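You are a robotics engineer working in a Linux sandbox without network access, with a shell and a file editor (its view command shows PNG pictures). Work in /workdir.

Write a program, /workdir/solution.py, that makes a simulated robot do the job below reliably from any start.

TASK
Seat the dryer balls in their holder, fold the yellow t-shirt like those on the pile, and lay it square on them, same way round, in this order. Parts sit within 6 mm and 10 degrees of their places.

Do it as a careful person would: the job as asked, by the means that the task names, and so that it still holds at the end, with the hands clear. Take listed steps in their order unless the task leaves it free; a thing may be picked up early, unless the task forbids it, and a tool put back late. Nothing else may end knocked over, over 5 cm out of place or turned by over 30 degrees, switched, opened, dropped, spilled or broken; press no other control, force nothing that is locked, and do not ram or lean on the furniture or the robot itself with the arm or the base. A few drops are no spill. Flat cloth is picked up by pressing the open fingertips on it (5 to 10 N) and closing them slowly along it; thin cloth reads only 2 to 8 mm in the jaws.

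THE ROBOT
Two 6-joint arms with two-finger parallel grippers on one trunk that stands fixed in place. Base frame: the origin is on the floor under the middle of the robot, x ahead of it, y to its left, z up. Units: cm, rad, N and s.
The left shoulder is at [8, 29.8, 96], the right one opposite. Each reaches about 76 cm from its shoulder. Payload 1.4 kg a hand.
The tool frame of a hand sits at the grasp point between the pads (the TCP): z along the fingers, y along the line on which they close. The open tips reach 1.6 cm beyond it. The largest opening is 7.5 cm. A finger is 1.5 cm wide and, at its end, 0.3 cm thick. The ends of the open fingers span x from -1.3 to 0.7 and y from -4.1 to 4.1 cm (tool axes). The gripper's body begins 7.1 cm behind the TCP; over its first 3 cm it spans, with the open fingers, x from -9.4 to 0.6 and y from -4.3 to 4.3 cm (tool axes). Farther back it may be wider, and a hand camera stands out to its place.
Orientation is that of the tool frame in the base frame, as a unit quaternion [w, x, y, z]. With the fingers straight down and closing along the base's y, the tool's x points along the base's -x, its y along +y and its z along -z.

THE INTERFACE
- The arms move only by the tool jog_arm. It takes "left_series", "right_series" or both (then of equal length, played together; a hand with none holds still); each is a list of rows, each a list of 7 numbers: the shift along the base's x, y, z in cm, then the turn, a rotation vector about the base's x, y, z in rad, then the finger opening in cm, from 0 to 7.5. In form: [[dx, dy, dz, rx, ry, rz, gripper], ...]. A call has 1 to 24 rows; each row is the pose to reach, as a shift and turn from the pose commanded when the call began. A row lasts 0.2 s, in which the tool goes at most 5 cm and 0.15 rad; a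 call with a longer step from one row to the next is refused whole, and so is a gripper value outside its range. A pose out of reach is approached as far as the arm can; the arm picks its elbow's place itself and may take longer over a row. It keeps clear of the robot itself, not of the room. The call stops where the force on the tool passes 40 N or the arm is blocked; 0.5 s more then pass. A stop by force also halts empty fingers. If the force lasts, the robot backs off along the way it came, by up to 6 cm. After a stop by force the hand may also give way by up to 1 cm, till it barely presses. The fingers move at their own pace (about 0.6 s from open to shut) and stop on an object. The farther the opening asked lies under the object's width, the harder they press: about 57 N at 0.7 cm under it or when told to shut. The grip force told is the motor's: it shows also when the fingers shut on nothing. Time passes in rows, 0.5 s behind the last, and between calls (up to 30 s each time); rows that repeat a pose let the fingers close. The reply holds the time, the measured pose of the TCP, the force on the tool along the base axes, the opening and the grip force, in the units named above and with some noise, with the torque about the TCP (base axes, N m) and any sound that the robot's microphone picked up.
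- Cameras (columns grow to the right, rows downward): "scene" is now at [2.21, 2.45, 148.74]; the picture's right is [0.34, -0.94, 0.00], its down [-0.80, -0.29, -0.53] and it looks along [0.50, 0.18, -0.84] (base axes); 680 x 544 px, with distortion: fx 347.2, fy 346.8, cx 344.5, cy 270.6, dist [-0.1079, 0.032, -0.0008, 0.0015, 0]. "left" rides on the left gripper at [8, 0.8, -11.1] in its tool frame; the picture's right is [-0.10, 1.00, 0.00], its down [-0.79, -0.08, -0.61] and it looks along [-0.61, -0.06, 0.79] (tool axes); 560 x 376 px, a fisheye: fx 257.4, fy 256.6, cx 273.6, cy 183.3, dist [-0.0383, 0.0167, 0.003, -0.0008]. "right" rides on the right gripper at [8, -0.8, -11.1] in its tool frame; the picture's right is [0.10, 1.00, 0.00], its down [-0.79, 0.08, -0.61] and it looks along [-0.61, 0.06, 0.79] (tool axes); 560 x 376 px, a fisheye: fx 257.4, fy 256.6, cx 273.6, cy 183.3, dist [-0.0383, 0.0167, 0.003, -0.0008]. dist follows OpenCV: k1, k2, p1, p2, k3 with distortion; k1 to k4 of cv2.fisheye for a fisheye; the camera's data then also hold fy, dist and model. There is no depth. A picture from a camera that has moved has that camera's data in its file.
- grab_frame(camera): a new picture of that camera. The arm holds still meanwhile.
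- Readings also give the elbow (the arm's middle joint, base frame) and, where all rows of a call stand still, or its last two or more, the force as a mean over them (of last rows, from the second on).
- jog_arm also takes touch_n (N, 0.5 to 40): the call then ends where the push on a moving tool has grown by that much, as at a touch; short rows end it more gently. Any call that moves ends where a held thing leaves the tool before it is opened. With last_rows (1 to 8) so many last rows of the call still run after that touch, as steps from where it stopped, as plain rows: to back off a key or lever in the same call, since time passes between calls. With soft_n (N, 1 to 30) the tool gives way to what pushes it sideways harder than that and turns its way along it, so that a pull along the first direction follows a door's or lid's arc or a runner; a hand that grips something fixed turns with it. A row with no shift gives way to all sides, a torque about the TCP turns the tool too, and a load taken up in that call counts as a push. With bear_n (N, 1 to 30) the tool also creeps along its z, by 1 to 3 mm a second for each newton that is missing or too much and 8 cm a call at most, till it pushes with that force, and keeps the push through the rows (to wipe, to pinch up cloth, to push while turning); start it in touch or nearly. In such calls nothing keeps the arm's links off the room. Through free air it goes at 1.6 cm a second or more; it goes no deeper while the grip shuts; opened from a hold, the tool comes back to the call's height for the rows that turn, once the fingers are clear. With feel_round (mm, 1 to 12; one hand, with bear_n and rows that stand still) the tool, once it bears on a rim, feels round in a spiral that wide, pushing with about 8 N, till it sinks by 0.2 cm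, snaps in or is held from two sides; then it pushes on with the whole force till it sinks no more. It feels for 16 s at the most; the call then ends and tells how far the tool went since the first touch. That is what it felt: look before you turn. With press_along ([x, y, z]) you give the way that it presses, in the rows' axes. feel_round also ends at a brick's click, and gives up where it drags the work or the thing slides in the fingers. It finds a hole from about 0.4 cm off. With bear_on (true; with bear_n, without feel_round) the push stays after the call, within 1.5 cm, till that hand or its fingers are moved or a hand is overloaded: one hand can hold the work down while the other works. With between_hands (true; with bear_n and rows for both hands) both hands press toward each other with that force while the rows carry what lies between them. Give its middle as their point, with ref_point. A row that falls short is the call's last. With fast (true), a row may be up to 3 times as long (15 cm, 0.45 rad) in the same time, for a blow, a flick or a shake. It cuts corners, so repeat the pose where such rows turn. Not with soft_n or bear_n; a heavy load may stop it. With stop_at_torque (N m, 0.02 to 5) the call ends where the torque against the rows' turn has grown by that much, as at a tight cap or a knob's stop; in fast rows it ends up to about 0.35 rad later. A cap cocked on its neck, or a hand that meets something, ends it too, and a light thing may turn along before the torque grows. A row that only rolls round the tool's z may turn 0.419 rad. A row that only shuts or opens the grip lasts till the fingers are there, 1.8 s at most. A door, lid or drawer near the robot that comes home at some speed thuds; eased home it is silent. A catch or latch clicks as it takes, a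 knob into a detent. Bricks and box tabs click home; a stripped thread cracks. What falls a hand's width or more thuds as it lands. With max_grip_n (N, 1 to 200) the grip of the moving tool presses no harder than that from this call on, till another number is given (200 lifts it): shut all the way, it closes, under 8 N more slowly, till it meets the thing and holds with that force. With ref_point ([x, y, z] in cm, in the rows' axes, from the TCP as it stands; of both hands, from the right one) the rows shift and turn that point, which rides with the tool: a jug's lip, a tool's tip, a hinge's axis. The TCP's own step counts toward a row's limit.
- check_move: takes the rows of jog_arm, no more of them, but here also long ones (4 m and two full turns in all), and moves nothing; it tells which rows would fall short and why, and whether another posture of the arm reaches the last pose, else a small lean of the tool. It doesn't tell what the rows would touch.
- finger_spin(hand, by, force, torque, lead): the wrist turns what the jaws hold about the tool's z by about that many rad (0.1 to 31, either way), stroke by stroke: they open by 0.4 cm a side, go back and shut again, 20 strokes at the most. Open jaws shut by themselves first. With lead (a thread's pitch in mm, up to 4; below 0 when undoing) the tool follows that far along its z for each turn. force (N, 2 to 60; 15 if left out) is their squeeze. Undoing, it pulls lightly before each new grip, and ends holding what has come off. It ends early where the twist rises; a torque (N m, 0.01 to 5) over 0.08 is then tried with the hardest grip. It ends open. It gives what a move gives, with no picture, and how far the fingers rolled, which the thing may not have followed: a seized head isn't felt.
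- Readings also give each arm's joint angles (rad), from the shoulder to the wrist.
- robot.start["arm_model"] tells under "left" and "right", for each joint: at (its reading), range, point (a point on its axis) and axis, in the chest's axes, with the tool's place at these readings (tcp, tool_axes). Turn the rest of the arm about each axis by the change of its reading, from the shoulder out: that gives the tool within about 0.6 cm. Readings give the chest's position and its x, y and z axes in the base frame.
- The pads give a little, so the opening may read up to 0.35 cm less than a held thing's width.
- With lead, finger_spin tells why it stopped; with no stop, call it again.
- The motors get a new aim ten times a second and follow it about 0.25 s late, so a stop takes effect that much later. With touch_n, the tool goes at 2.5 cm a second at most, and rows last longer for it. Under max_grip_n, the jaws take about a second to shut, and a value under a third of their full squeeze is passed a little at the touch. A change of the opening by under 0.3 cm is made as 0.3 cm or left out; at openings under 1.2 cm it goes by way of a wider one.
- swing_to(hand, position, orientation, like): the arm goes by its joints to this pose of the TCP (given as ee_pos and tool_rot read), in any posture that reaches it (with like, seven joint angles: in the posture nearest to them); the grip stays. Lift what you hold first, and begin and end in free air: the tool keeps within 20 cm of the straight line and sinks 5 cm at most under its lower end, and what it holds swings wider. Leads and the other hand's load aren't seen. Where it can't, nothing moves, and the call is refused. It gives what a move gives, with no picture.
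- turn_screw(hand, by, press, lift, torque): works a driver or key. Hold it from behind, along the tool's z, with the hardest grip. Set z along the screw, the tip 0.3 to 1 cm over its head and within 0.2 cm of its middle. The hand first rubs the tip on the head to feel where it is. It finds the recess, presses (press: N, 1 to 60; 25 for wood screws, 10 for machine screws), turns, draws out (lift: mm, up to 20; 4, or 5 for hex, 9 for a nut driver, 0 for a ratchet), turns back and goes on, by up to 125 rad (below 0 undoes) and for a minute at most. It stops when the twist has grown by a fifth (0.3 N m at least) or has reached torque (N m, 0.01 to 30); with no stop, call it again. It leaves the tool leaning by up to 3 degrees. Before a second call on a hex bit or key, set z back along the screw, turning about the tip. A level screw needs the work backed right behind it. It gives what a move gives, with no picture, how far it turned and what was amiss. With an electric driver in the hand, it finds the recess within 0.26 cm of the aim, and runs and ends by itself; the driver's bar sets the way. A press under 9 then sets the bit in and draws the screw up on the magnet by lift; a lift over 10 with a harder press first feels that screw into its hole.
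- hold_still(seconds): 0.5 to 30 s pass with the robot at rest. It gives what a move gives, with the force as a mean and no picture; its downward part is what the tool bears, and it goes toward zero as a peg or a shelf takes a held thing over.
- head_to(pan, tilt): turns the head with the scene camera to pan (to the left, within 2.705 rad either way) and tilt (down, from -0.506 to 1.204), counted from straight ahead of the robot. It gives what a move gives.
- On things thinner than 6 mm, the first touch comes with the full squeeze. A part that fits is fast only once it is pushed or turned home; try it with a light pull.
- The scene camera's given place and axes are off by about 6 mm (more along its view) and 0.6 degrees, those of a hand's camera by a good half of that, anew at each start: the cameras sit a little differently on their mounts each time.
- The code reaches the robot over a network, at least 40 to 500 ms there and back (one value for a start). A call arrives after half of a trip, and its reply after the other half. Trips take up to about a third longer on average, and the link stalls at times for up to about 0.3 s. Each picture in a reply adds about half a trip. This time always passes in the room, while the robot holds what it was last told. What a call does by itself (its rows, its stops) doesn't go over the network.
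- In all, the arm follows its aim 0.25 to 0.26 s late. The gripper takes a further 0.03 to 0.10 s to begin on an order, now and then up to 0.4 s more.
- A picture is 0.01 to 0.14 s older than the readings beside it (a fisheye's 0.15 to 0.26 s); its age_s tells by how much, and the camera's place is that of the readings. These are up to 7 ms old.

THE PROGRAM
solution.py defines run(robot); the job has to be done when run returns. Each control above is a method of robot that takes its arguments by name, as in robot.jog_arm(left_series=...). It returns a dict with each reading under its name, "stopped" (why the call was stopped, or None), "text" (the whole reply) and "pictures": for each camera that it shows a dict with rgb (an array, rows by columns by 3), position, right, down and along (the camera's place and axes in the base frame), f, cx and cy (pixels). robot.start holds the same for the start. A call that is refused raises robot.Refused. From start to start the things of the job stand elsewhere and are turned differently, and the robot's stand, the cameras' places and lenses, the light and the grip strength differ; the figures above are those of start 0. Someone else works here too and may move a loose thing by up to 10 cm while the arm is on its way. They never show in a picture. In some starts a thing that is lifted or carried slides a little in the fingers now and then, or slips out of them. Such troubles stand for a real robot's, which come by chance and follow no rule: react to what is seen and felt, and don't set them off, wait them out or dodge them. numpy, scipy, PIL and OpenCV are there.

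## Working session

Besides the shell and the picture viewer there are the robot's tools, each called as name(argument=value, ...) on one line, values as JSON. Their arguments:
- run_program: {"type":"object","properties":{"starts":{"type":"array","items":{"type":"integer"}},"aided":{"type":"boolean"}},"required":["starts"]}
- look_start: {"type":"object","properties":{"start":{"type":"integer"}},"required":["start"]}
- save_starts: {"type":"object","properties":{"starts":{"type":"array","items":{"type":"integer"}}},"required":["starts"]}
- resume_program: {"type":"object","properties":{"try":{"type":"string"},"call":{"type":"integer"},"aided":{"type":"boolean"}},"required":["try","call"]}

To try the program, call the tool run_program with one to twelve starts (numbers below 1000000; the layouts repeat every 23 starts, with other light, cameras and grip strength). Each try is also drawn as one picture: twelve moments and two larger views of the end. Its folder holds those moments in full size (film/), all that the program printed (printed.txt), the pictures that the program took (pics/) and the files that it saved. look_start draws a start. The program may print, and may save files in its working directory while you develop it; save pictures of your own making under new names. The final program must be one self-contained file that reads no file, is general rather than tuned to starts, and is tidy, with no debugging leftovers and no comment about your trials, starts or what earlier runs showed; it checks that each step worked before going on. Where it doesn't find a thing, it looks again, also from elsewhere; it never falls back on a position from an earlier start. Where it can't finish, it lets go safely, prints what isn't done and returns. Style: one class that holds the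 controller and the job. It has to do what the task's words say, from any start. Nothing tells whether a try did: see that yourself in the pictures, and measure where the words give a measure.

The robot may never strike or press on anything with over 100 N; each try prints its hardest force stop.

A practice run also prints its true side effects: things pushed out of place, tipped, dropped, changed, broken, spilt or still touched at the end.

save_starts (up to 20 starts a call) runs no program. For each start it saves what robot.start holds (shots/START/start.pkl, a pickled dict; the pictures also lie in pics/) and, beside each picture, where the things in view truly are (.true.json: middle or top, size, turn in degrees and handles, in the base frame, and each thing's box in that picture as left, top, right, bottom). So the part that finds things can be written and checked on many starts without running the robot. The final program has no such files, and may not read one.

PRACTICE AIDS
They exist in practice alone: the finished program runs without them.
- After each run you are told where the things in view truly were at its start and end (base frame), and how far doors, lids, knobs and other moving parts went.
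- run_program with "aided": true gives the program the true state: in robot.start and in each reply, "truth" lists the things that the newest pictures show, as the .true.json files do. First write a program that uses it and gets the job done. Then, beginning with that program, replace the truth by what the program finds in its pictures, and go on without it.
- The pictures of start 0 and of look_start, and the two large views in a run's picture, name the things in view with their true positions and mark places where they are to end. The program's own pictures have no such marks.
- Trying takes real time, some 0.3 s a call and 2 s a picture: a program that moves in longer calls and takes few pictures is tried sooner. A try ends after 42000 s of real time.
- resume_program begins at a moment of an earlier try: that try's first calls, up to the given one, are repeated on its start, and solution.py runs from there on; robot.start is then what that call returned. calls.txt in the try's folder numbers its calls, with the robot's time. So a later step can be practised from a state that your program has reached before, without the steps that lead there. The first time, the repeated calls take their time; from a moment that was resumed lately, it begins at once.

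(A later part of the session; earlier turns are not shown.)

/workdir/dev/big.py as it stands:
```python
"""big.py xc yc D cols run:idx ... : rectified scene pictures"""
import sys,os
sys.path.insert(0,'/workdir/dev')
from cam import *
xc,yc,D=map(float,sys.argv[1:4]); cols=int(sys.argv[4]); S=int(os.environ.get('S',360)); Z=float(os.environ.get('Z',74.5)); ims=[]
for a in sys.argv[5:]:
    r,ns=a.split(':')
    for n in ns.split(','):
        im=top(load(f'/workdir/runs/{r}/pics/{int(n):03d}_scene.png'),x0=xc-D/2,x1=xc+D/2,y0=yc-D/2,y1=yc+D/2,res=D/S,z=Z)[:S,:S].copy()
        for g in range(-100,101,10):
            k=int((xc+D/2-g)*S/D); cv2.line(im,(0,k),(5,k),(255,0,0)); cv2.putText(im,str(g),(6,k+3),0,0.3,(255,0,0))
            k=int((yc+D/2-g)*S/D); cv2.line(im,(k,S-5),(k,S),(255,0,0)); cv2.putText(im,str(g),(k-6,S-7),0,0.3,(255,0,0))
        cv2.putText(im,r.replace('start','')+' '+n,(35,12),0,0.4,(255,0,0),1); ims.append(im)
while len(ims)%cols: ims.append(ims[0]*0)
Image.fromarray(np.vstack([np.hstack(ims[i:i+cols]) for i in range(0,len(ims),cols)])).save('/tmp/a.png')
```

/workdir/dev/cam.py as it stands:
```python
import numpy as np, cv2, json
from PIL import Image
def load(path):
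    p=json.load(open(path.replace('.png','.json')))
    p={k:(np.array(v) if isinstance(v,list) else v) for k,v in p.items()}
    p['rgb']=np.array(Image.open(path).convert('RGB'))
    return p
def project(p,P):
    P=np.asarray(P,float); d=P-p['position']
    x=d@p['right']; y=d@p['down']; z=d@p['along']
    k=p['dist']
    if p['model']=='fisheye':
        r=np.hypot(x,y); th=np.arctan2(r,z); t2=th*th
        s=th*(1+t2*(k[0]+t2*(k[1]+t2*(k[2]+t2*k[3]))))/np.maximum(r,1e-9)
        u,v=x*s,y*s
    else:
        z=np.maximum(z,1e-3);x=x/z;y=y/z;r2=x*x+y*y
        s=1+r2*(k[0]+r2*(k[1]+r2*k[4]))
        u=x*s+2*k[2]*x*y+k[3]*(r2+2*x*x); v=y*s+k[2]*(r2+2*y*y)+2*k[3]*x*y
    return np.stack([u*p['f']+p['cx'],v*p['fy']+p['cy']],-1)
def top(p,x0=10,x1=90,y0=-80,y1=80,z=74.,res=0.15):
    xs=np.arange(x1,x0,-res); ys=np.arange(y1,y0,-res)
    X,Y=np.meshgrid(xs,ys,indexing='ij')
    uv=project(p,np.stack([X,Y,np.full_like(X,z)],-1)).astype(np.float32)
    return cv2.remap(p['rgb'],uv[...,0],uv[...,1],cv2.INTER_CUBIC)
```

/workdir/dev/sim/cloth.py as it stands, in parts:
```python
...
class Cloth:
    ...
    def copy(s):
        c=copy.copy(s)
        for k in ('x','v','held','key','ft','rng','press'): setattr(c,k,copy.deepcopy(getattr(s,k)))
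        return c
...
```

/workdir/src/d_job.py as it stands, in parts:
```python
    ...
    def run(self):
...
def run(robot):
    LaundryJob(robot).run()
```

```bash
cd /workdir; for s in 328 330 334 343 344; do echo == $s; awk '/edges/{buf=""} {buf=buf"\n"$0} /DRAG/{print buf; exit}' runs/042_start$s/log.txt | sed 's/np.float64//g; s/array//g; s/  */ /g' | grep -vE 'axis|LOOK|SURVEY|edges|tow' | cut -c1-200; done; cat dev/stage.py
```

```text
== 328

HALF left 37.84 pull 6.91 34.84 -7.78
HALF right 37.84 pull 6.91 35.64 5.22
 stance [(-80, 20, 34), (70, 28, 30)] gap 5.22 cost 47.36
 shift left [ 1.3 -0.3] + [0. 0.1] n 149 cost 0.14
 touch left [33.4 2.8 74.8] target [33.1 3.1 74. ] goal [33.2 2.6] [-0.3, 1.4, 5.2]
 shift right no edge
 touch right [32.4 -8.9 74.5] target [31. -9.8 73.4] goal [31.2 -9.2] [-1.7, -0.7, 6.8]
 closed left 261.5 [33.8 2.3 74.8] [-1.0, 1.1, 5.0] 0.23
 closed right 261.5 [ 29. -10.3 74.3] [-4.2, -4.2, 15.1] 0.0
 shift right no edge
 touch right [31.5 -9.5 74.5] target [31. -9.8 73.4] goal [31.8 -8.9] [-2.3, -2.2, 10.9]
 closed right 270.9 [33.1 -8.2 74.6] [-0.5, -1.5, 7.8] 0.39
 drawn False 272.5 [(([28.6, 3.5, 80.6]), 0.08, [1.4, -1.2, -0.7]), (([27., -9., 81.]), 0.35, [1.3, -0.3, -1.0])]
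 packet [40.7 -4.8] 36.05 L 37.12 W 36.66 fill 0.48
 stance [(-59, 28, 28), (51, 28, 28)] gap 4.9 cost 62.72
SLIDE {'left': ([46.1, 0.3]), 'right': ([ 45.2, -11.3])} [ 4.8 -0.4] 0.0
 touched [(([47.6, 0.4, 75. ]), [-0.7, 3.3, 5.2]), (([ 46.2, -11.6, 74.8]), [0.1, -3.4, 3.9])]
 slid {'left': ([-0.4, 0.1, 0. ]), 'right': ([-0.5, -0.4, 0. ])} [([-2.7, 3.1, 5.6], (75.0)), ([-2.5, -2.6, 5.3], (74.7))]
 slid {'left': ([-0.5, 0.3, 0. ]), 'right': ([-0.5, -0.4, 0. ])} [([1.4, 1.0, 5.3], (75.0)), ([-0.5, 0.2, 5.5], (74.8))]
 slid {'left': ([-0.4, 0.3, 0. ]), 'right': ([-0.4, -0.4, 0. ])} [([2.9, -0.6, 4.5], (75.1)), ([1.2, -0.4, 4.9], (74.9))]
 packet [45.9 -5.1] 36.1 L 36.47 W 36.13 fill 0.48
HALF left 36.65 pull 5.25 33.95 -7.82
HALF right 36.65 pull 5.25 34.85 5.18
 stance [(-79, 20, 34), (71, 28, 30)] gap 5.23 cost 47.36
 shift left [ 1.3 -0.3] + [0.3 0.2] n 150 cost 0.11
 touch left [32.3 2.9 74.7] target [32.2 2.9 74. ] goal [32.6 2.5] [-1.4, 1.2, 5.1]
 shift right no edge
 touch right [31.4 -8.9 74.5] target [30.2 -9.9 73.4] goal [30.4 -9.3] [-2.9, -1.9, 10.7]
 closed left 310.4 [33.3 2.3 74.8] [-1.3, 0.8, 7.6] 0.34
 closed right 310.4 [30.5 -9.4 74.6] [-0.7, -0.8, 7.0] 0.0
 shift right no edge
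 touch right [31.2 -9.3 74.5] target [30.2 -9.9 73.4] goal [31. -9.3] [-3.6, -2.8, 10.0]
 closed right 320.0 [31.7 -9. 74.6] [-1.4, -2.2, 8.6] 0.3
 drawn True 321.6 [(([29.3, 3.6, 80.6]), 0.2, [1.6, -1.1, -0.8]), (([28. , -9.6, 81.3]), 0.3, [2.8, 1.3, -0.3])]
 hem -0.82 [-8.5 7.6]
 drawn True 325.7 [(([61.1, 1.8, 76.6]), 0.19, [-3.7, 1.7, 0.3]), (([ 61.4, -11.3, 76.9]), 0.3, [1.4, -0.6, 0.6])]
 packet [54.4 -4.1] 7.99 L 21.18 W 21.11 fill 0.79
 packet [54.1 -4.1] 7.71 L 20.99 W 20.86 fill 0.8
DRAG [ 46.8 -12.4] [ 46.8 -58.8] turn 3.54
== 330

 stance [(-52, 20, 20), (58, 36, 36)] gap 4.95 cost 67.84
SLIDE {'left': ([49.8, -0.9]), 'right': ([ 50.3, -12.5])} [1.9 0.1] 0.0
 touched [(([49.4, -1.5, 74.8]), [1.2, -0.6, 3.8]), (([ 50.1, -12.8, 75. ]), [-1.3, -0.7, 2.1])]
 slid {'left': ([-0.1, 0.1, 0. ]), 'right': ([-0.2, -0.4, 0. ])} [([-2.3, 2.8, 4.5], (74.7)), ([-4.7, -1.1, 6.0], (74.9))]
 packet [46.7 -6.4] -44.5 L 34.38 W 34.94 fill 0.43
HALF left 39.0 pull 6.55 35.9 -6.29
HALF right 39.0 pull 6.55 37.2 4.11
 stance [(-72, 28, 33), (78, 28, 30)] gap 4.34 cost 65.14
 shift left [-0.5 -0.4] + [-0.1 -1. ] n 85 cost 0.44
 touch left [28.6 -1.8 74.5] target [28.8 -2.2 73.4] goal [28.9 -3.6] [-3.9, 5.1, 11.7]
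 shift right no edge
 touch right [ 28.1 -12.8 74.3] target [ 28.2 -12.6 73.4] goal [ 28.3 -12. ] [-5.4, -5.0, 19.2]
 STOPPED 336.7 stopped in row 9 (right hand): the force on the tool passed its limit at 41 N (the readings are from after the stop); the commanded pose is now the measured one [] [([27.8, -1.4, 74.5])
 closed left 336.7 [27.8 -1.4 74.5] [0.2, 1.2, 4.3] 0.0
 closed right 336.7 [ 27.1 -13.6 74.3] [-0.5, -1.8, 8.0] 0.0
 STOPPED 342.6 stopped in row 2 (right hand): the force on the tool passed its limit at 40 N (the readings are from after the stop) (hand on the other arm); the commanded pose is now the measured one 
 shift left [-0.5 -0.4] + [ 0. -0.7] n 63 cost 0.37
 touch left [28.4 -1.3 74.5] target [28.8 -2.2 73.4] goal [29.5 -3.8] [-0.1, 0.3, 1.7]
 shift right [-0.5 -0.4] + [ 0.9 -0.2] n 45 cost 0.55
 touch right [ 28.1 -12.8 74.3] target [ 28.2 -12.6 73.4] goal [ 29.2 -11.2] [-1.0, -0.3, 2.2]
 STOPPED 345.5 stopped in row 9 (right hand): the force on the tool passed its limit at 40 N (the readings are from after the stop); the commanded pose is now the measured one [] [([28.4, -0.4, 74.4])
 closed left 345.5 [28.4 -0.4 74.4] [0.2, 1.3, 3.6] 2.13
 closed right 345.5 [ 28. -14.6 74.2] [-0.7, -0.1, -0.4] 2.42
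 packet [46.5 -6.4] -44.54 L 34.54 W 35.37 fill 0.43
HALF left 39.56 pull 6.53 36.06 -6.47
HALF right 39.56 pull 6.53 37.56 3.93
 stance [(-71, 28, 33), (79, 28, 30)] gap 4.36 cost 64.85
 shift left [-0.5 -0.4] + [-1.1 -0.9] n 129 cost 0.39
 touch left [29.3 -3.3 74.7] target [28.6 -2.2 73.4] goal [27.7 -3.6] [-2.0, 1.6, 5.8]
 shift right [-0.5 -0.4] + [-0.6 -2.1] n 41 cost 0.78
 touch right [ 27.9 -12.5 74.3] target [ 27.8 -12.6 73.4] goal [ 27.9 -12. ] [-4.8, -4.9, 17.7]
 closed left 364.7 [27.4 -2.3 74.5] [-0.8, 4.3, 13.2] 0.0
 closed right 364.7 [ 27.2 -12. 74.4] [-4.5, -5.7, 21.2] 0.66
 shift left [-0.5 -0.4] + [-0.3 0.7] n 255 cost 0.44
 touch left [29. -2.6 74.9] target [28.6 -2.2 74.2] goal [29. -2.7] [-1.3, 1.1, 4.6]
 closed left 372.4 [29.8 -3.4 74.8] [-1.7, 1.1, 7.3] 0.35
 drawn True 373.9 [(([24.9, -2.3, 80.7]), 0.24, [0.8, -0.7, -1.7]), (([ 23.7, -12.7, 80.9]), 0.49, [1.7, 0.8, -0.8])]
 hem 0.88 [-6.2 7.5]
 drawn True 377.6 [(([56.1, -1.1, 76.8]), 0.24, [0.3, -0.9, 0.5]), (([ 57.8, -11.1, 76.8]), 0.49, [1.5, 0.9, 0.7])]
 packet [53.2 -6.6] 1.92 L 20.06 W 15.54 fill 0.84
 packet [52.9 -6.5] 1.86 L 19.86 W 15.39 fill 0.84
DRAG [ 45. -12.8] [ 33. -72.9] turn -7.86
== 334

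HALF left 36.89 pull 4.56 33.49 -6.54
HALF right 36.89 pull 4.56 34.19 6.46
 stance [(-73, 20, 36), (77, 28, 29)] gap 4.02 cost 55.44
 shift left [ 0.1 -1.4] + [0.4 0. ] n 152 cost 0.16
 touch left [30.2 -6.1 75.1] target [30. -5.8 74. ] goal [30.6 -6.3] [-0.7, 2.8, 6.8]
 shift right no edge
 touch right [ 31.6 -17.2 74.4] target [ 30.9 -17.6 73.4] goal [ 31. -17.] [-1.5, -1.8, 10.3]
 closed left 305.7 [30.8 -6.5 75.1] [-0.9, 1.6, 6.3] 0.0
 closed right 305.7 [ 31.4 -16.9 74.4] [0.2, -1.1, 7.5] 0.26
 shift left [ 0.1 -1.4] + [ 0.8 -0.5] n 178 cost 0.17
 touch left [30.1 -6.1 75.1] target [30. -5.8 74. ] goal [31.5 -7.3] [-0.5, 1.3, 6.1]
 closed left 313.7 [31.6 -7.4 75. ] [-1.1, 2.5, 8.4] 0.0
 packet [ 45.7 -10.9] -39.73 L 34.02 W 33.66 fill 0.52
 stance [(-52, 20, 26), (58, 28, 28)] gap 1.76 cost 100.07
SLIDE {'left': ([49. , -4.7]), 'right': ([ 49.5, -16.3])} [1.8 0.1] 0.0
 touched [(([49.1, -5.1, 74.8]), [2.1, 1.1, 6.6]), (([ 51.3, -16.9, 75.2]), [-1.6, -4.6, 4.1])]
 slid {'left': ([-0.3, 0.1, 0. ]), 'right': ([ 0.1, -1.4, 0. ])} [([1.2, 2.4, 7.2], (75.0)), ([-5.7, -1.6, 6.1], (75.7))]
 slid {'left': ([-0.5, 0.6, 0. ]), 'right': ([-0. , 0.2, 0. ])} [([1.1, 1.8, 2.4], (75.2)), ([-0.3, 0.3, 1.5], (75.0))]
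 slid {'left': ([-0.6, 0.6, 0. ]), 'right': ([0. , 0.2, 0. ])} [([1.7, -1.6, 4.5], (75.3)), ([-0.4, -0.6, 2.3], (74.6))]
 packet [ 46.2 -10.6] -39.37 L 34.53 W 33.64 fill 0.53
HALF left 35.86 pull 5.0 31.66 -6.37
HALF right 35.86 pull 5.0 33.06 6.63
 stance [(-74, 20, 36), (76, 28, 29)] gap 4.02 cost 55.18
 shift left [ 0.1 -1.4] + [0.7 0. ] n 156 cost 0.14
 touch left [32.6 -5.5 75.1] target [32.4 -5.3 74. ] goal [33.2 -5.9] [-1.7, 1.9, 5.9]
 shift right no edge
 touch right [ 33. -16.7 74.4] target [ 32.4 -17.1 73.4] goal [ 32.5 -16.6] [-2.7, -2.0, 11.3]
 closed left 350.8 [33.5 -6.2 75. ] [-0.2, 1.3, 5.8] 0.0
 closed right 350.8 [ 33.3 -16.6 74.4] [-1.4, -1.4, 8.0] 0.26
 shift left [ 0.1 -1.4] + [ 0.3 -0.7] n 167 cost 0.15
 touch left [32.5 -5.6 75. ] target [32.4 -5.3 74. ] goal [33.4 -6.9] [-1.3, 1.6, 5.8]
 closed left 358.8 [33.9 -7.1 75.1] [-0.9, 3.5, 6.9] 0.0
 packet [ 46.9 -10.8] -38.73 L 34.03 W 32.91 fill 0.52
HALF left 35.52 pull 5.02 31.32 -6.14
HALF right 35.52 pull 5.02 32.12 6.86
 stance [(-73, 20, 36), (77, 28, 29)] gap 4.02 cost 55.82
 shift left [ 0.1 -1.4] + [ 0.9 -0.1] n 162 cost 0.23
 touch left [32.9 -6.4 75. ] target [32.7 -6.1 74. ] goal [33.7 -6.7] [-1.1, 0.4, 5.3]
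 shift right [ 1.3 -0.2] + [-0.9 0.4] n 80 cost 0.12
 touch right [ 34.6 -17.4 74.5] target [ 33.4 -17.9 73.4] goal [ 32.7 -16.9] [-3.5, -1.3, 12.2]
 closed left 378.9 [33.8 -6.9 75. ] [-1.1, 0.8, 4.5] 0.19
 closed right 378.9 [ 32.7 -17. 74.4] [-0.6, -0.6, 8.3] 0.29
 drawn True 380.3 [(([31. , -6.3, 80.7]), 0.19, [1.7, -0.1, 0.0]), (([ 30.1, -17.5, 80.7]), 0.26, [0.9, 0.0, -0.4])]
 hem -2.87 [-7.3 7.7]
 drawn True 383.9 [(([60.3, -5.7, 78.6]), 0.19, [0.0, 0.5, -1.2]), (([ 61.2, -16.7, 76.7]), 0.29, [-6.1, -1.2, 0.8])]
 packet [ 54.2 -11. ] -4.47 L 18.43 W 20.19 fill 0.82
 packet [ 54. -11.] -4.42 L 18.34 W 20.0 fill 0.82
DRAG [ 46.4 -19.2] [ 42.1 -49.8] turn 29.92
== 343

 stance [(-60, 28, 31), (50, 28, 28)] gap 4.71 cost 62.72
SLIDE {'left': ([55.6, 3.5]), 'right': ([54.5, -8.1])} [ 2.2 -0.2] 0.0
 touched [(([54.8, 1.9, 75.2]), [-1.8, 2.7, 5.2]), (([54.6, -9.1, 75.1]), [-4.3, -3.5, 5.0])]
 slid {'left': ([-0.3, 0.1, 0. ]), 'right': ([-0.5, -0.4, 0. ])} [([1.0, 0.7, 6.3], (75.3)), ([-2.5, -1.5, 3.6], (74.7))]
 packet [52.7 -2. ] 36.65 L 35.38 W 35.21 fill 0.44
HALF left 37.34 pull 11.46 35.84 -4.87
HALF right 37.34 pull 11.46 34.94 5.53
 stance [(-82, 28, 36), (68, 28, 28)] gap 4.15 cost 72.1
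 shift left [-0.9 -1.6] + [0. 0.3] n 119 cost 0.24
 touch left [34.7 3.5 75.2] target [34.5 3.6 74.2] goal [34.6 3.2] [-2.4, 3.4, 7.5]
 shift right no edge
 touch right [34.7 -6.2 74.4] target [34.5 -6.6 73.4] goal [34.7 -6.1] [-4.5, -4.8, 9.5]
 closed left 283.7 [35.3 2.9 75.2] [0.1, 1.4, 5.7] 0.0
 closed right 283.7 [34.9 -5.9 74.3] [-1.8, -1.5, 8.5] 0.41
 shift left [-0.9 -1.6] + [ 0.3 -0.3] n 131 cost 0.23
 touch left [35. 3. 75.3] target [34.5 3.6 74.2] goal [35.5 2.2] [-1.2, 1.0, 5.8]
 closed left 291.0 [35.8 2.3 75.2] [-1.6, 2.0, 8.0] 0.0
 packet [53. -2.2] 37.32 L 34.95 W 34.29 fill 0.45
HALF left 37.01 pull 11.44 34.61 -5.13
HALF right 37.01 pull 11.44 34.61 5.27
 stance [(-81, 28, 34), (69, 28, 28)] gap 4.11 cost 68.63
 shift left [-0.9 -1.6] + [-0.4 -0.1] n 98 cost 0.25
 touch left [35.7 3.5 75.1] target [35.7 3.5 74.2] goal [35.4 2.8] [-1.8, 1.9, 8.2]
 shift right no edge
 touch right [35. -6.2 75. ] target [34.9 -6.6 74.2] goal [35.1 -6.1] [-1.5, -3.0, 4.8]
 closed left 307.4 [36.1 2.5 75.2] [-0.5, 1.9, 6.9] 0.0
 closed right 307.4 [35. -6.1 74.5] [-1.0, -1.1, 2.8] 0.3
 shift left [-0.9 -1.6] + [-0.5 -0.7] n 80 cost 0.27
 touch left [35.9 3.4 74.9] target [35.7 3.5 74.2] goal [35.5 1.7] [-0.7, 1.6, 7.0]
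 closed left 314.9 [35.7 2.1 75. ] [-2.2, 7.4, 12.2] 0.19
 drawn True 316.5 [(([26.5, 3.6, 80.8]), 0.19, [1.7, -1.2, -0.5]), (([25.9, -5.4, 80.8]), 0.3, [0.9, -0.3, -1.0])]
 hem -1.32 [-6.9 8.1]
 drawn True 320.0 [(([59.3, -0.9, 77.2]), 0.19, [5.0, -1.1, -1.1]), (([58.6, -9.5, 76.7]), 0.3, [-5.2, -0.8, 1.3])]
 packet [54. -2.9] -3.44 L 18.89 W 16.64 fill 0.85
 packet [53.7 -2.9] -3.26 L 18.71 W 16.58 fill 0.85
DRAG [46. -8.4] [ 46.5 -57.5] turn 1.01
== 344

 stance [(-55, 28, 28), (55, 28, 28)] gap 4.7 cost 75.45
SLIDE {'left': ([54.7, 3.2]), 'right': ([54.8, -8.4])} [1.6 0. ] 0.0
 touched [(([54.8, 1.7, 74.9]), [-4.7, 2.9, 2.5]), (([55.5, -9.4, 75.2]), [-0.2, -0.7, 3.6])]
 slid {'left': ([-0.7, 0.6, 0. ]), 'right': ([-0.3, 0.3, 0. ])} [([-4.4, 2.3, 4.9], (74.8)), ([-3.7, -1.8, 5.8], (75.1))]
 slid {'left': ([-0.7, 0.6, 0. ]), 'right': ([-0.6, -0.1, 0. ])} [([2.8, -1.1, 2.4], (74.8)), ([2.5, -0.8, 4.6], (75.3))]
 slid {'left': ([-0.4, 0.2, 0. ]), 'right': ([-0.5, -0.1, 0. ])} [([3.8, -1.9, 2.6], (74.9)), ([1.0, 0.1, 5.1], (75.3))]
 packet [51.9 -2.9] -44.36 L 34.71 W 35.45 fill 0.44
HALF left 37.53 pull 11.24 35.33 -5.88
HALF right 37.53 pull 11.24 36.13 4.52
 stance [(-73, 28, 35), (77, 28, 32)] gap 4.11 cost 69.66
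 shift left [-0.2 -1.2] + [0.7 0.2] n 98 cost 0.06
 touch left [34.9 0.8 74.8] target [34.6 0.9 74.2] goal [35.4 0.5] [-1.5, 2.1, 3.8]
 shift right [ 0.3 -0.9] + [ 0.4 -0.4] n 76 cost 0.1
 touch right [34.7 -9.3 74.9] target [34.5 -9.2 74.2] goal [35.1 -9. ] [-1.3, -2.8, 6.1]
 closed left 256.2 [35.6 0.3 74.6] [-0.3, 3.3, 6.2] 0.37
 closed right 256.2 [35.8 -8.8 75. ] [-1.5, -2.8, 8.3] 0.44
 drawn True 258.0 [(([26.6, 0.6, 80.9]), 0.33, [1.6, -1.3, -1.2]), (([26.2, -9.6, 80.9]), 0.44, [2.7, 0.9, -1.0])]
 hem -1.3 [-5.9 8. ]
 drawn True 261.8 [(([60.6, 0.4, 76.9]), 0.33, [-2.2, 0.6, 0.3]), (([62.1, -9.4, 77.1]), 0.44, [-5.4, -0.2, 1.4])]
 packet [55. -4.4] 7.11 L 20.29 W 15.58 fill 0.87
 packet [54.7 -4.4] 7.29 L 20.11 W 15.52 fill 0.87
DRAG [ 47.4 -11.4] [ 44.8 -59.6] turn 15.21
"""stage.py cols run... : the parked-arm scene pictures (LOOKs) of the shirt, centred on the lane"""
import sys,glob,os,re
sys.path.insert(0,'/workdir/dev')
from cam import *
S=int(os.environ.get('S',220)); D=float(os.environ.get('D',66)); cols=int(sys.argv[1]); rows=[]
for a in sys.argv[2:]:
    r,*f=a.split(':'); d=glob.glob(f'/workdir/runs/{r}*')[0]; log=open(d+'/log.txt').read()
    lane=float(re.search(r'LANE (\S+)',log)[1]); T=[float(t) for t in re.findall(r'LOOK (\S+)',log)]
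    ps=sorted(glob.glob(d+'/pics/*_scene.png')); import json
    calls=[l for l in open(d+'/calls.txt')]
    # scene pictures that follow a LOOK time
    ts=[float(l.split()[1]) for l in calls if 'grab_frame' in l]
    ps=sorted(p for p in glob.glob(d+'/pics/*.png') if not os.path.basename(p).startswith('000')); ts=ts[len(ts)-len(ps):]
    ts,ps=zip(*[(t,p) for t,p in zip(ts,ps) if 'scene' in p])
    pick=sorted({min(range(len(ts)),key=lambda k:abs(ts[k]-t-0.3)+(9 if ts[k]<t-0.06 else 0)) for t in T})
    if f: pick=eval('pick['+f[0].replace('..',':')+']')
    ims=[]
    for k in pick[:cols]:
        im=top(load(ps[k]),x0=49-D/2,x1=49+D/2,y0=lane-D/2,y1=lane+D/2,res=D/S,z=74.5)[:S,:S].copy()
        cv2.putText(im,os.path.basename(d).replace('start','')+' '+os.path.basename(ps[k])[:3],(3,11),0,0.38,(255,0,0),1); ims.append(im)
    rows.append(np.hstack(ims+[ims[0]*0]*(cols-len(ims))))
Image.fromarray(np.vstack(rows)).save('/tmp/a.png')
```

```bash
cd /workdir; cat dev/packs.py; cat dev/cam.py | head -40; cat dev/sheet.py; for s in 344 340 338 325; do ls runs/042_start$s/pics | tail -22 | tr '\n' ' '; echo; done
```

```text
"""packs.py run... : strip before the half fold, and packet after it"""
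import sys,glob,os,re
sys.path.insert(0,'/workdir/dev')
from cam import *
S=int(os.environ.get('S',300)); cols=int(os.environ.get('C',6)); ims=[]
for d in [d for r in sys.argv[1:] for d in sorted(glob.glob(f'/workdir/runs/{r}*'))]:
    log=open(d+'/log.txt').read()
    if 'HALF' not in log: continue
    i=log.rindex('HALF'); 
    if 'packet' not in log[i:]: continue
    t0=float(re.findall(r'LOOK (\S+)',log[:i])[-1]); t1=float(re.findall(r'LOOK (\S+)',log[i:])[0])
    x0,y0,w0=map(float,re.findall(r'axis \[\s*(\S+)\s+(\S+)\s*\] (\S+)',log[:i])[-1]); x0+=18*np.cos(np.radians(w0)); y0+=18*np.sin(np.radians(w0))
    x1,y1,w1=map(float,re.findall(r'packet \[\s*(\S+)\s+(\S+)\s*\] (\S+)',log[i:])[0])
    ts=[float(l.split()[1]) for l in open(d+'/calls.txt') if 'grab_frame' in l]
    ps=sorted(p for p in glob.glob(d+'/pics/*.png') if not os.path.basename(p).startswith('000')); ts=ts[len(ts)-len(ps):]
    ts,ps=zip(*[(u,p) for u,p in zip(ts,ps) if 'scene' in p]); row=[]
    for t,x,y,D,cut in ((t0,x0,y0,44,0.16),(t1,x1,y1,30,0.04)):
        k=min(range(len(ts)),key=lambda k:abs(ts[k]-t-0.3)+(9 if ts[k]<t-0.06 else 0))
        im=top(load(ps[k]),x0=x-D/2,x1=x+D/2,y0=y-D/2,y1=y+D/2,res=D/S,z=75)[:S,:S]
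        im=np.clip(im*(205/np.percentile(im,90)),0,255).astype(np.uint8)[:,int(cut*S):S-int(cut*S)].copy()
        cv2.putText(im,os.path.basename(d).replace('start','')+' '+os.path.basename(ps[k])[:3],(3,11),0,0.4,(255,0,0),1); row.append(im)
    ims.append(np.hstack(row))
while len(ims)%cols: ims.append(ims[0]*0)
Image.fromarray(np.vstack([np.hstack(ims[i:i+cols]) for i in range(0,len(ims),cols)])).save('/tmp/a.png')
import numpy as np, cv2, json
from PIL import Image
def load(path):
    p=json.load(open(path.replace('.png','.json')))
    p={k:(np.array(v) if isinstance(v,list) else v) for k,v in p.items()}
    p['rgb']=np.array(Image.open(path).convert('RGB'))
    return p
def project(p,P):
    P=np.asarray(P,float); d=P-p['position']
    x=d@p['right']; y=d@p['down']; z=d@p['along']
    k=p['dist']
    if p['model']=='fisheye':
        r=np.hypot(x,y); th=np.arctan2(r,z); t2=th*th
        s=th*(1+t2*(k[0]+t2*(k[1]+t2*(k[2]+t2*k[3]))))/np.maximum(r,1e-9)
        u,v=x*s,y*s
    else:
        z=np.maximum(z,1e-3);x=x/z;y=y/z;r2=x*x+y*y
        s=1+r2*(k[0]+r2*(k[1]+r2*k[4]))
        u=x*s+2*k[2]*x*y+k[3]*(r2+2*x*x); v=y*s+k[2]*(r2+2*y*y)+2*k[3]*x*y
    return np.stack([u*p['f']+p['cx'],v*p['fy']+p['cy']],-1)
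def top(p,x0=10,x1=90,y0=-80,y1=80,z=74.,res=0.15):
    xs=np.arange(x1,x0,-res); ys=np.arange(y1,y0,-res)
    X,Y=np.meshgrid(xs,ys,indexing='ij')
    uv=project(p,np.stack([X,Y,np.full_like(X,z)],-1)).astype(np.float32)
    return cv2.remap(p['rgb'],uv[...,0],uv[...,1],cv2.INTER_CUBIC)
"""sheet.py xc yc D cols run[:first] ... : all scene pictures of these runs"""
import sys,glob,os,subprocess
args=[]
for a in sys.argv[5:]:
    r,*f=a.split(':'); r=os.path.basename(glob.glob(f'/workdir/runs/{r}*')[0]) if '_' not in r else r
    ns=[int(os.path.basename(p)[:3]) for p in sorted(glob.glob(f'/workdir/runs/{r}/pics/*_scene.png'))]
    if f: ns=eval('ns['+f[0].replace('..',':')+']')
    if ns: args.append(r+':'+','.join(map(str,ns)))
subprocess.run(['python3','/workdir/dev/big.py']+sys.argv[1:5]+args)
158_scene.json 158_scene.png 161_scene.json 161_scene.png 162_scene.json 162_scene.png 166_right.json 166_right.png 170_scene.json 170_scene.png 172_scene.json 172_scene.png 174_scene.json 174_scene.png 177_scene.json 177_scene.png 185_scene.json 185_scene.png 193_scene.json 193_scene.png 201_scene.json 201_scene.png 
157_scene.json 157_scene.png 160_scene.json 160_scene.png 161_scene.json 161_scene.png 165_right.json 165_right.png 170_scene.json 170_scene.png 172_scene.json 172_scene.png 174_scene.json 174_scene.png 177_scene.json 177_scene.png 186_scene.json 186_scene.png 195_scene.json 195_scene.png 204_scene.json 204_scene.png 
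160_scene.json 160_scene.png 163_scene.json 163_scene.png 164_scene.json 164_scene.png 168_right.json 168_right.png 172_scene.json 172_scene.png 174_scene.json 174_scene.png 176_scene.json 176_scene.png 179_scene.json 179_scene.png 187_scene.json 187_scene.png 195_scene.json 195_scene.png 203_scene.json 203_scene.png 
180_scene.json 180_scene.png 183_scene.json 183_scene.png 184_scene.json 184_scene.png 188_right.json 188_right.png 193_scene.json 193_scene.png 195_scene.json 195_scene.png 197_scene.json 197_scene.png 200_scene.json 200_scene.png 208_scene.json 208_scene.png 216_scene.json 216_scene.png 224_scene.json 224_scene.png 
```

```bash
cd /workdir; cat > dev/half.py <<'EOF'
"""half.py run... : raw scene crops of the half fold: strip, lifted, before release, after"""
import sys,glob,os,re
sys.path.insert(0,'/workdir/dev')
from cam import *
S=int(os.environ.get('S',240)); cols=int(os.environ.get('C',2)); ims=[]
for d in [d for r in sys.argv[1:] for d in sorted(glob.glob(f'/workdir/runs/{r}*'))]:
    log=open(d+'/log.txt').read()
    if 'HALF' not in log: continue
    i=log.rindex('HALF')
    if 'packet' not in log[i:]: continue
    t0=float(re.findall(r'LOOK (\S+)',log[:i])[-1]); t1=float(re.findall(r'LOOK (\S+)',log[i:])[0])
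    x0,y0,w0=map(float,re.findall(r'axis \[\s*(\S+)\s+(\S+)\s*\] (\S+)',log[:i])[-1])
    x1,y1,w1=map(float,re.findall(r'packet \[\s*(\S+)\s+(\S+)\s*\] (\S+)',log[i:])[0])
    ts=[float(l.split()[1]) for l in open(d+'/calls.txt') if 'grab_frame' in l]
    ps=sorted(p for p in glob.glob(d+'/pics/*.png') if not os.path.basename(p).startswith('000')); ts=ts[len(ts)-len(ps):]
    ts,ps=zip(*[(u,p) for u,p in zip(ts,ps) if 'scene' in p]); row=[]
    kk=[min(range(len(ts)),key=lambda k:abs(ts[k]-t-0.3)+(9 if ts[k]<t-0.06 else 0)) for t in (t0,t1)]
    for k,x,y,D in ((kk[0],x0-30,y0-30*np.sin(np.radians(w0-180)),26),(kk[1]-2,x0-26,y0,44),(kk[1]-1,x1+2,y1,30),(kk[1],x1+2,y1,30)):
        im=top(load(ps[k]),x0=x-D/2,x1=x+D/2,y0=y-D/2,y1=y+D/2,res=D/S,z=75)[:S,:S]
        im=np.clip(im*(205/np.percentile(im,90)),0,255).astype(np.uint8).copy()
        cv2.putText(im,os.path.basename(d).replace('start','')+' '+os.path.basename(ps[k])[:3],(3,11),0,0.4,(255,0,0),1); row.append(im)
    ims.append(np.hstack(row))
while len(ims)%cols: ims.append(ims[0]*0)
Image.fromarray(np.vstack([np.hstack(ims[i:i+cols]) for i in range(0,len(ims),cols)])).save('/tmp/a.png')
EOF
python3 dev/half.py 042
```

```text
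(no output)
```

View /tmp/a.png

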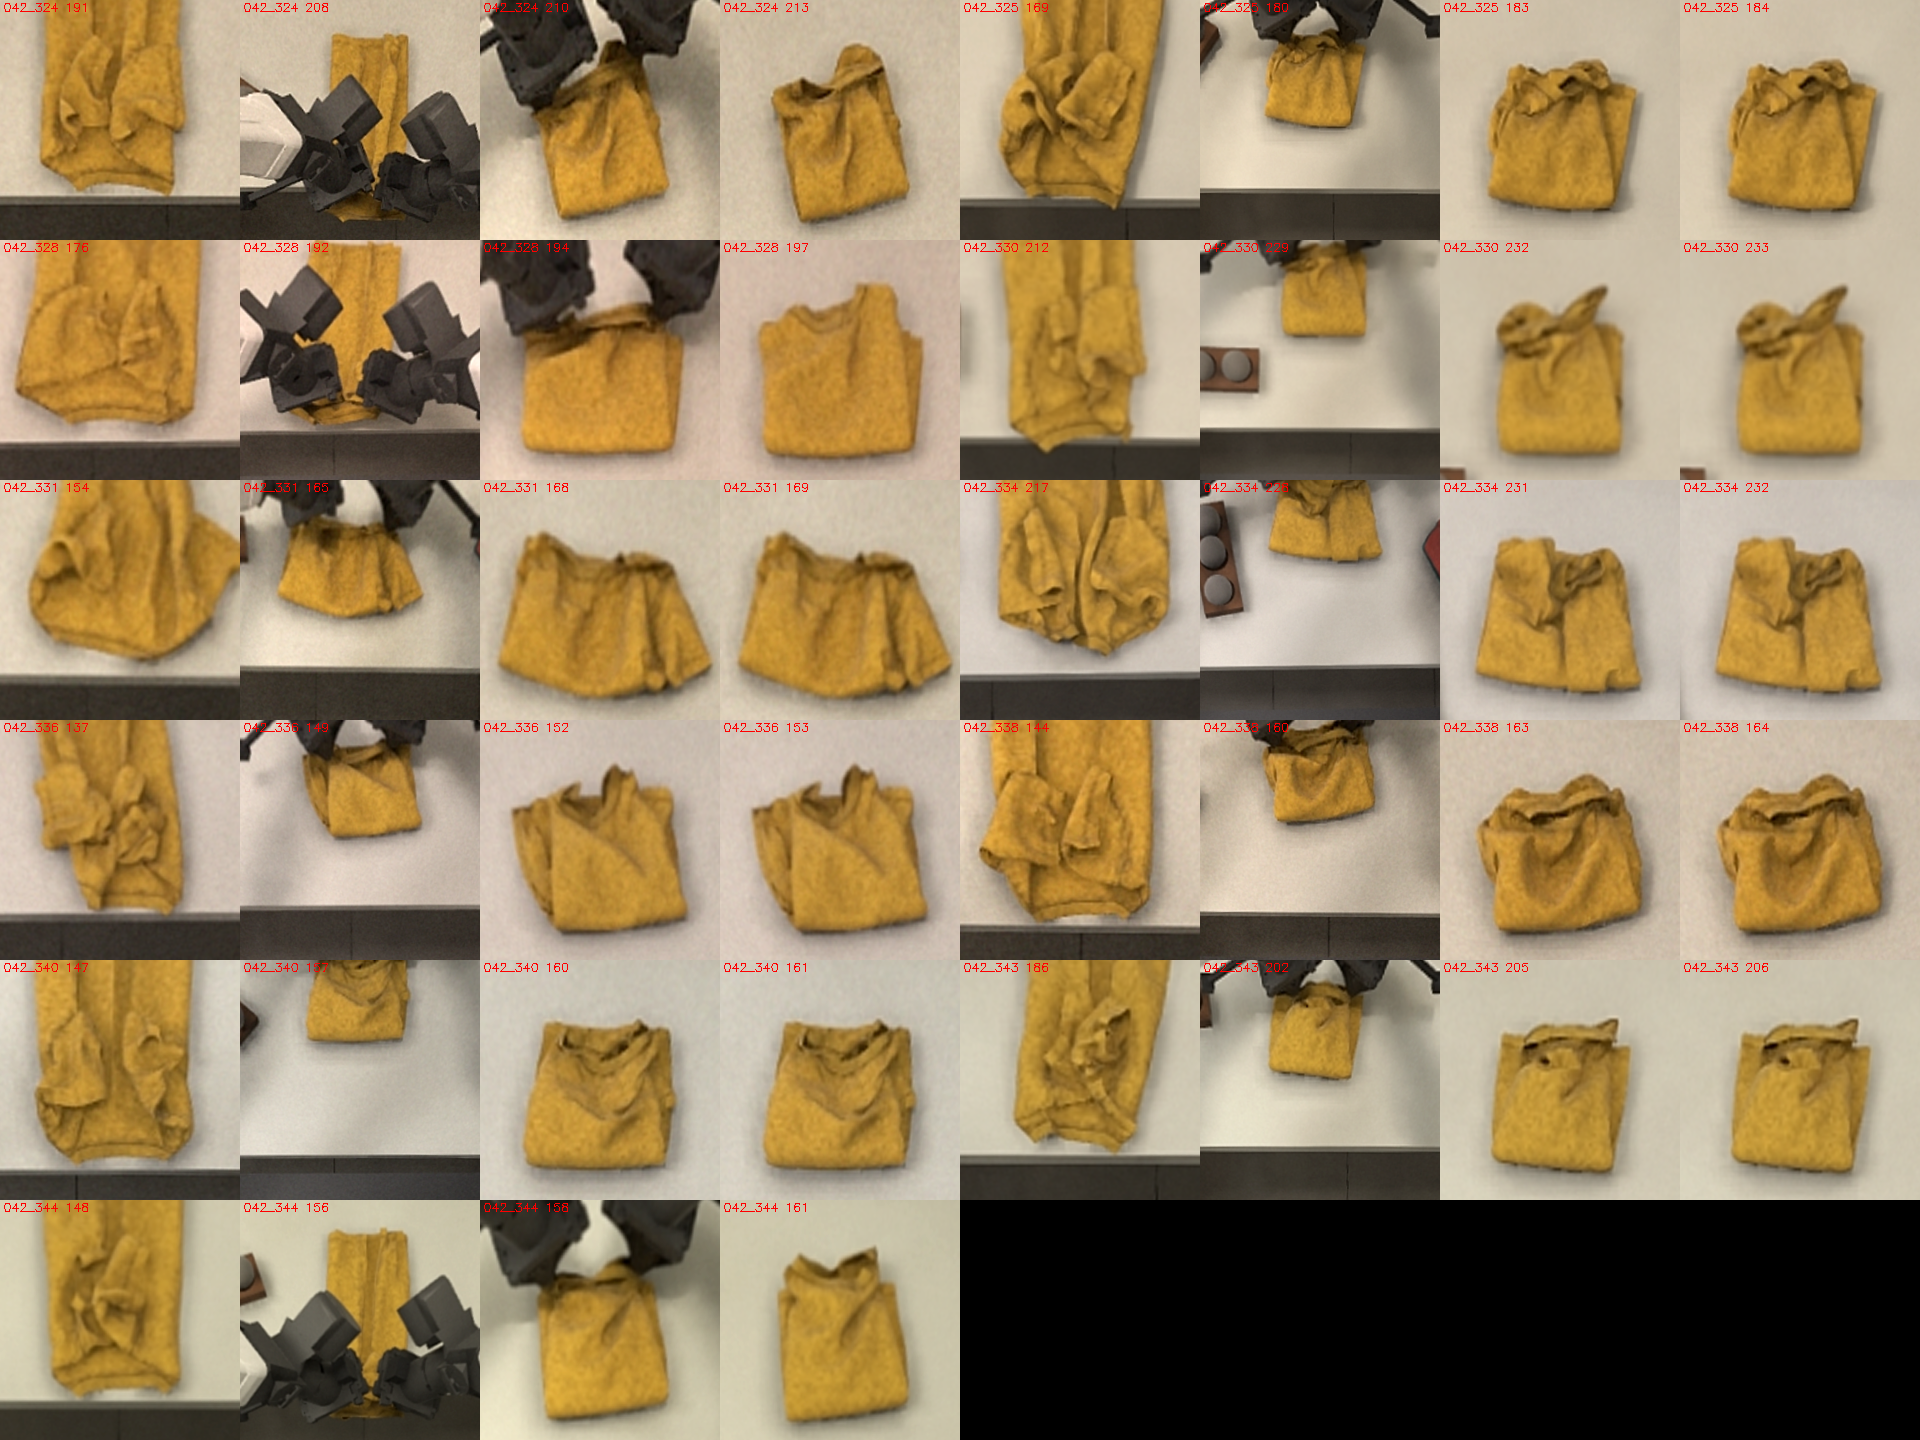

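```bash
cd /workdir; cat dev/pinches.py; for s in 334 343 328; do ls runs/042_start$s/pics/*.png | xargs -n1 basename | tail -32 | tr '\n' ' '; echo; done
```

```text
import re,sys,glob,numpy as np
num=r'-?\d+\.?\d*(?:e-?\d+)?'
R=[]
for pat in sys.argv[1:]:
  for d in sorted(glob.glob(f'/workdir/runs/{pat}*')):
    kind='?'
    for l in open(d+'/log.txt'):
        l=l.replace('np.float64','')
        if l.startswith('LAY'): h=float(re.findall(num,l)[-1]); kind='S1' if h==9.5 else 'S2' if h==19.5 else 'S3'
        for k in ('SLEEVE','CORNER','HALF','DRAG','CARRY'):
            if l.startswith(k): kind=k
        if l.startswith('  stance'): st=[list(map(int,m)) for m in re.findall(r'\((-?\d+), (\d+), (\d+)\)',l)]; i=0
        if l.startswith('  closed'):
            hand=l.split()[1]; v=list(map(float,re.findall(num,l))); s=st[min(i,len(st)-1)]; i+=1
            r=np.hypot(v[1]-6,v[2]-(30 if hand=='left' else -30))
            if v[-1]<3: R.append((kind,hand,s[0],s[1],r,v[3],v[4],v[5],v[6],v[7],d[-12:]))
for key,name in ((lambda r:r[0]+' '+r[1],'kind'),(lambda r:r[3],'tilt')):
    print(name,{k:f'{sum(r[9]<.08 for r in R if key(r)==k)}/{sum(1 for r in R if key(r)==k)}' for k in sorted({key(r) for r in R})})
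for r in R:
    if r[9]<.08: print(r[10],r[0],r[1],'yaw',r[2],'tilt',r[3],'r',round(r[4]),'z',r[5],'F',r[6:9])
139_left.png 143_scene.png 146_scene.png 157_scene.png 162_left.png 165_scene.png 169_right.png 172_scene.png 175_scene.png 180_left.png 181_right.png 187_left.png 191_scene.png 201_scene.png 206_left.png 207_right.png 212_left.png 217_scene.png 222_left.png 223_right.png 226_scene.png 228_scene.png 231_scene.png 232_scene.png 236_right.png 239_scene.png 241_scene.png 243_scene.png 246_scene.png 254_scene.png 262_scene.png 270_scene.png 
116_right.png 124_scene.png 129_right.png 133_scene.png 136_left.png 140_scene.png 143_scene.png 148_left.png 151_scene.png 155_right.png 159_scene.png 162_scene.png 170_scene.png 175_left.png 176_right.png 182_left.png 186_scene.png 190_left.png 191_right.png 196_left.png 200_scene.png 202_scene.png 205_scene.png 206_scene.png 210_right.png 214_scene.png 216_scene.png 218_scene.png 221_scene.png 230_scene.png 238_scene.png 246_scene.png 
101_right.png 108_scene.png 113_right.png 117_scene.png 121_left.png 125_scene.png 128_scene.png 133_left.png 137_scene.png 140_right.png 144_scene.png 147_scene.png 152_left.png 153_right.png 160_right.png 166_scene.png 176_scene.png 181_left.png 182_right.png 189_right.png 192_scene.png 194_scene.png 197_scene.png 198_scene.png 202_right.png 206_scene.png 208_scene.png 210_scene.png 213_scene.png 221_scene.png 228_scene.png 235_scene.png 
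```

```bash
cd /workdir; python3 - <<'EOF'
from PIL import Image
import numpy as np, cv2
L=[(334,'180_left'),(334,'187_left'),(334,'206_left'),(334,'222_left'),(343,'175_left'),(343,'182_left'),(343,'190_left'),(343,'196_left'),(328,'153_right'),(328,'160_right'),(328,'182_right'),(328,'189_right')]
ims=[]
for s,n in L:
    im=np.array(Image.open(f'runs/042_start{s}/pics/{n}.png').convert('RGB'))[60:300,130:430]
    im=cv2.resize(im,None,fx=1.55,fy=1.55,interpolation=cv2.INTER_CUBIC); im=np.clip(im*(220/np.percentile(im,95)),0,255).astype(np.uint8).copy()
    cv2.putText(im,f'{s} {n}',(3,14),0,0.5,(255,0,0),1); ims.append(im)
Image.fromarray(np.vstack([np.hstack(ims[i:i+4]) for i in (0,4,8)])).save('/tmp/a.png')
EOF
```

```text
(no output)
```

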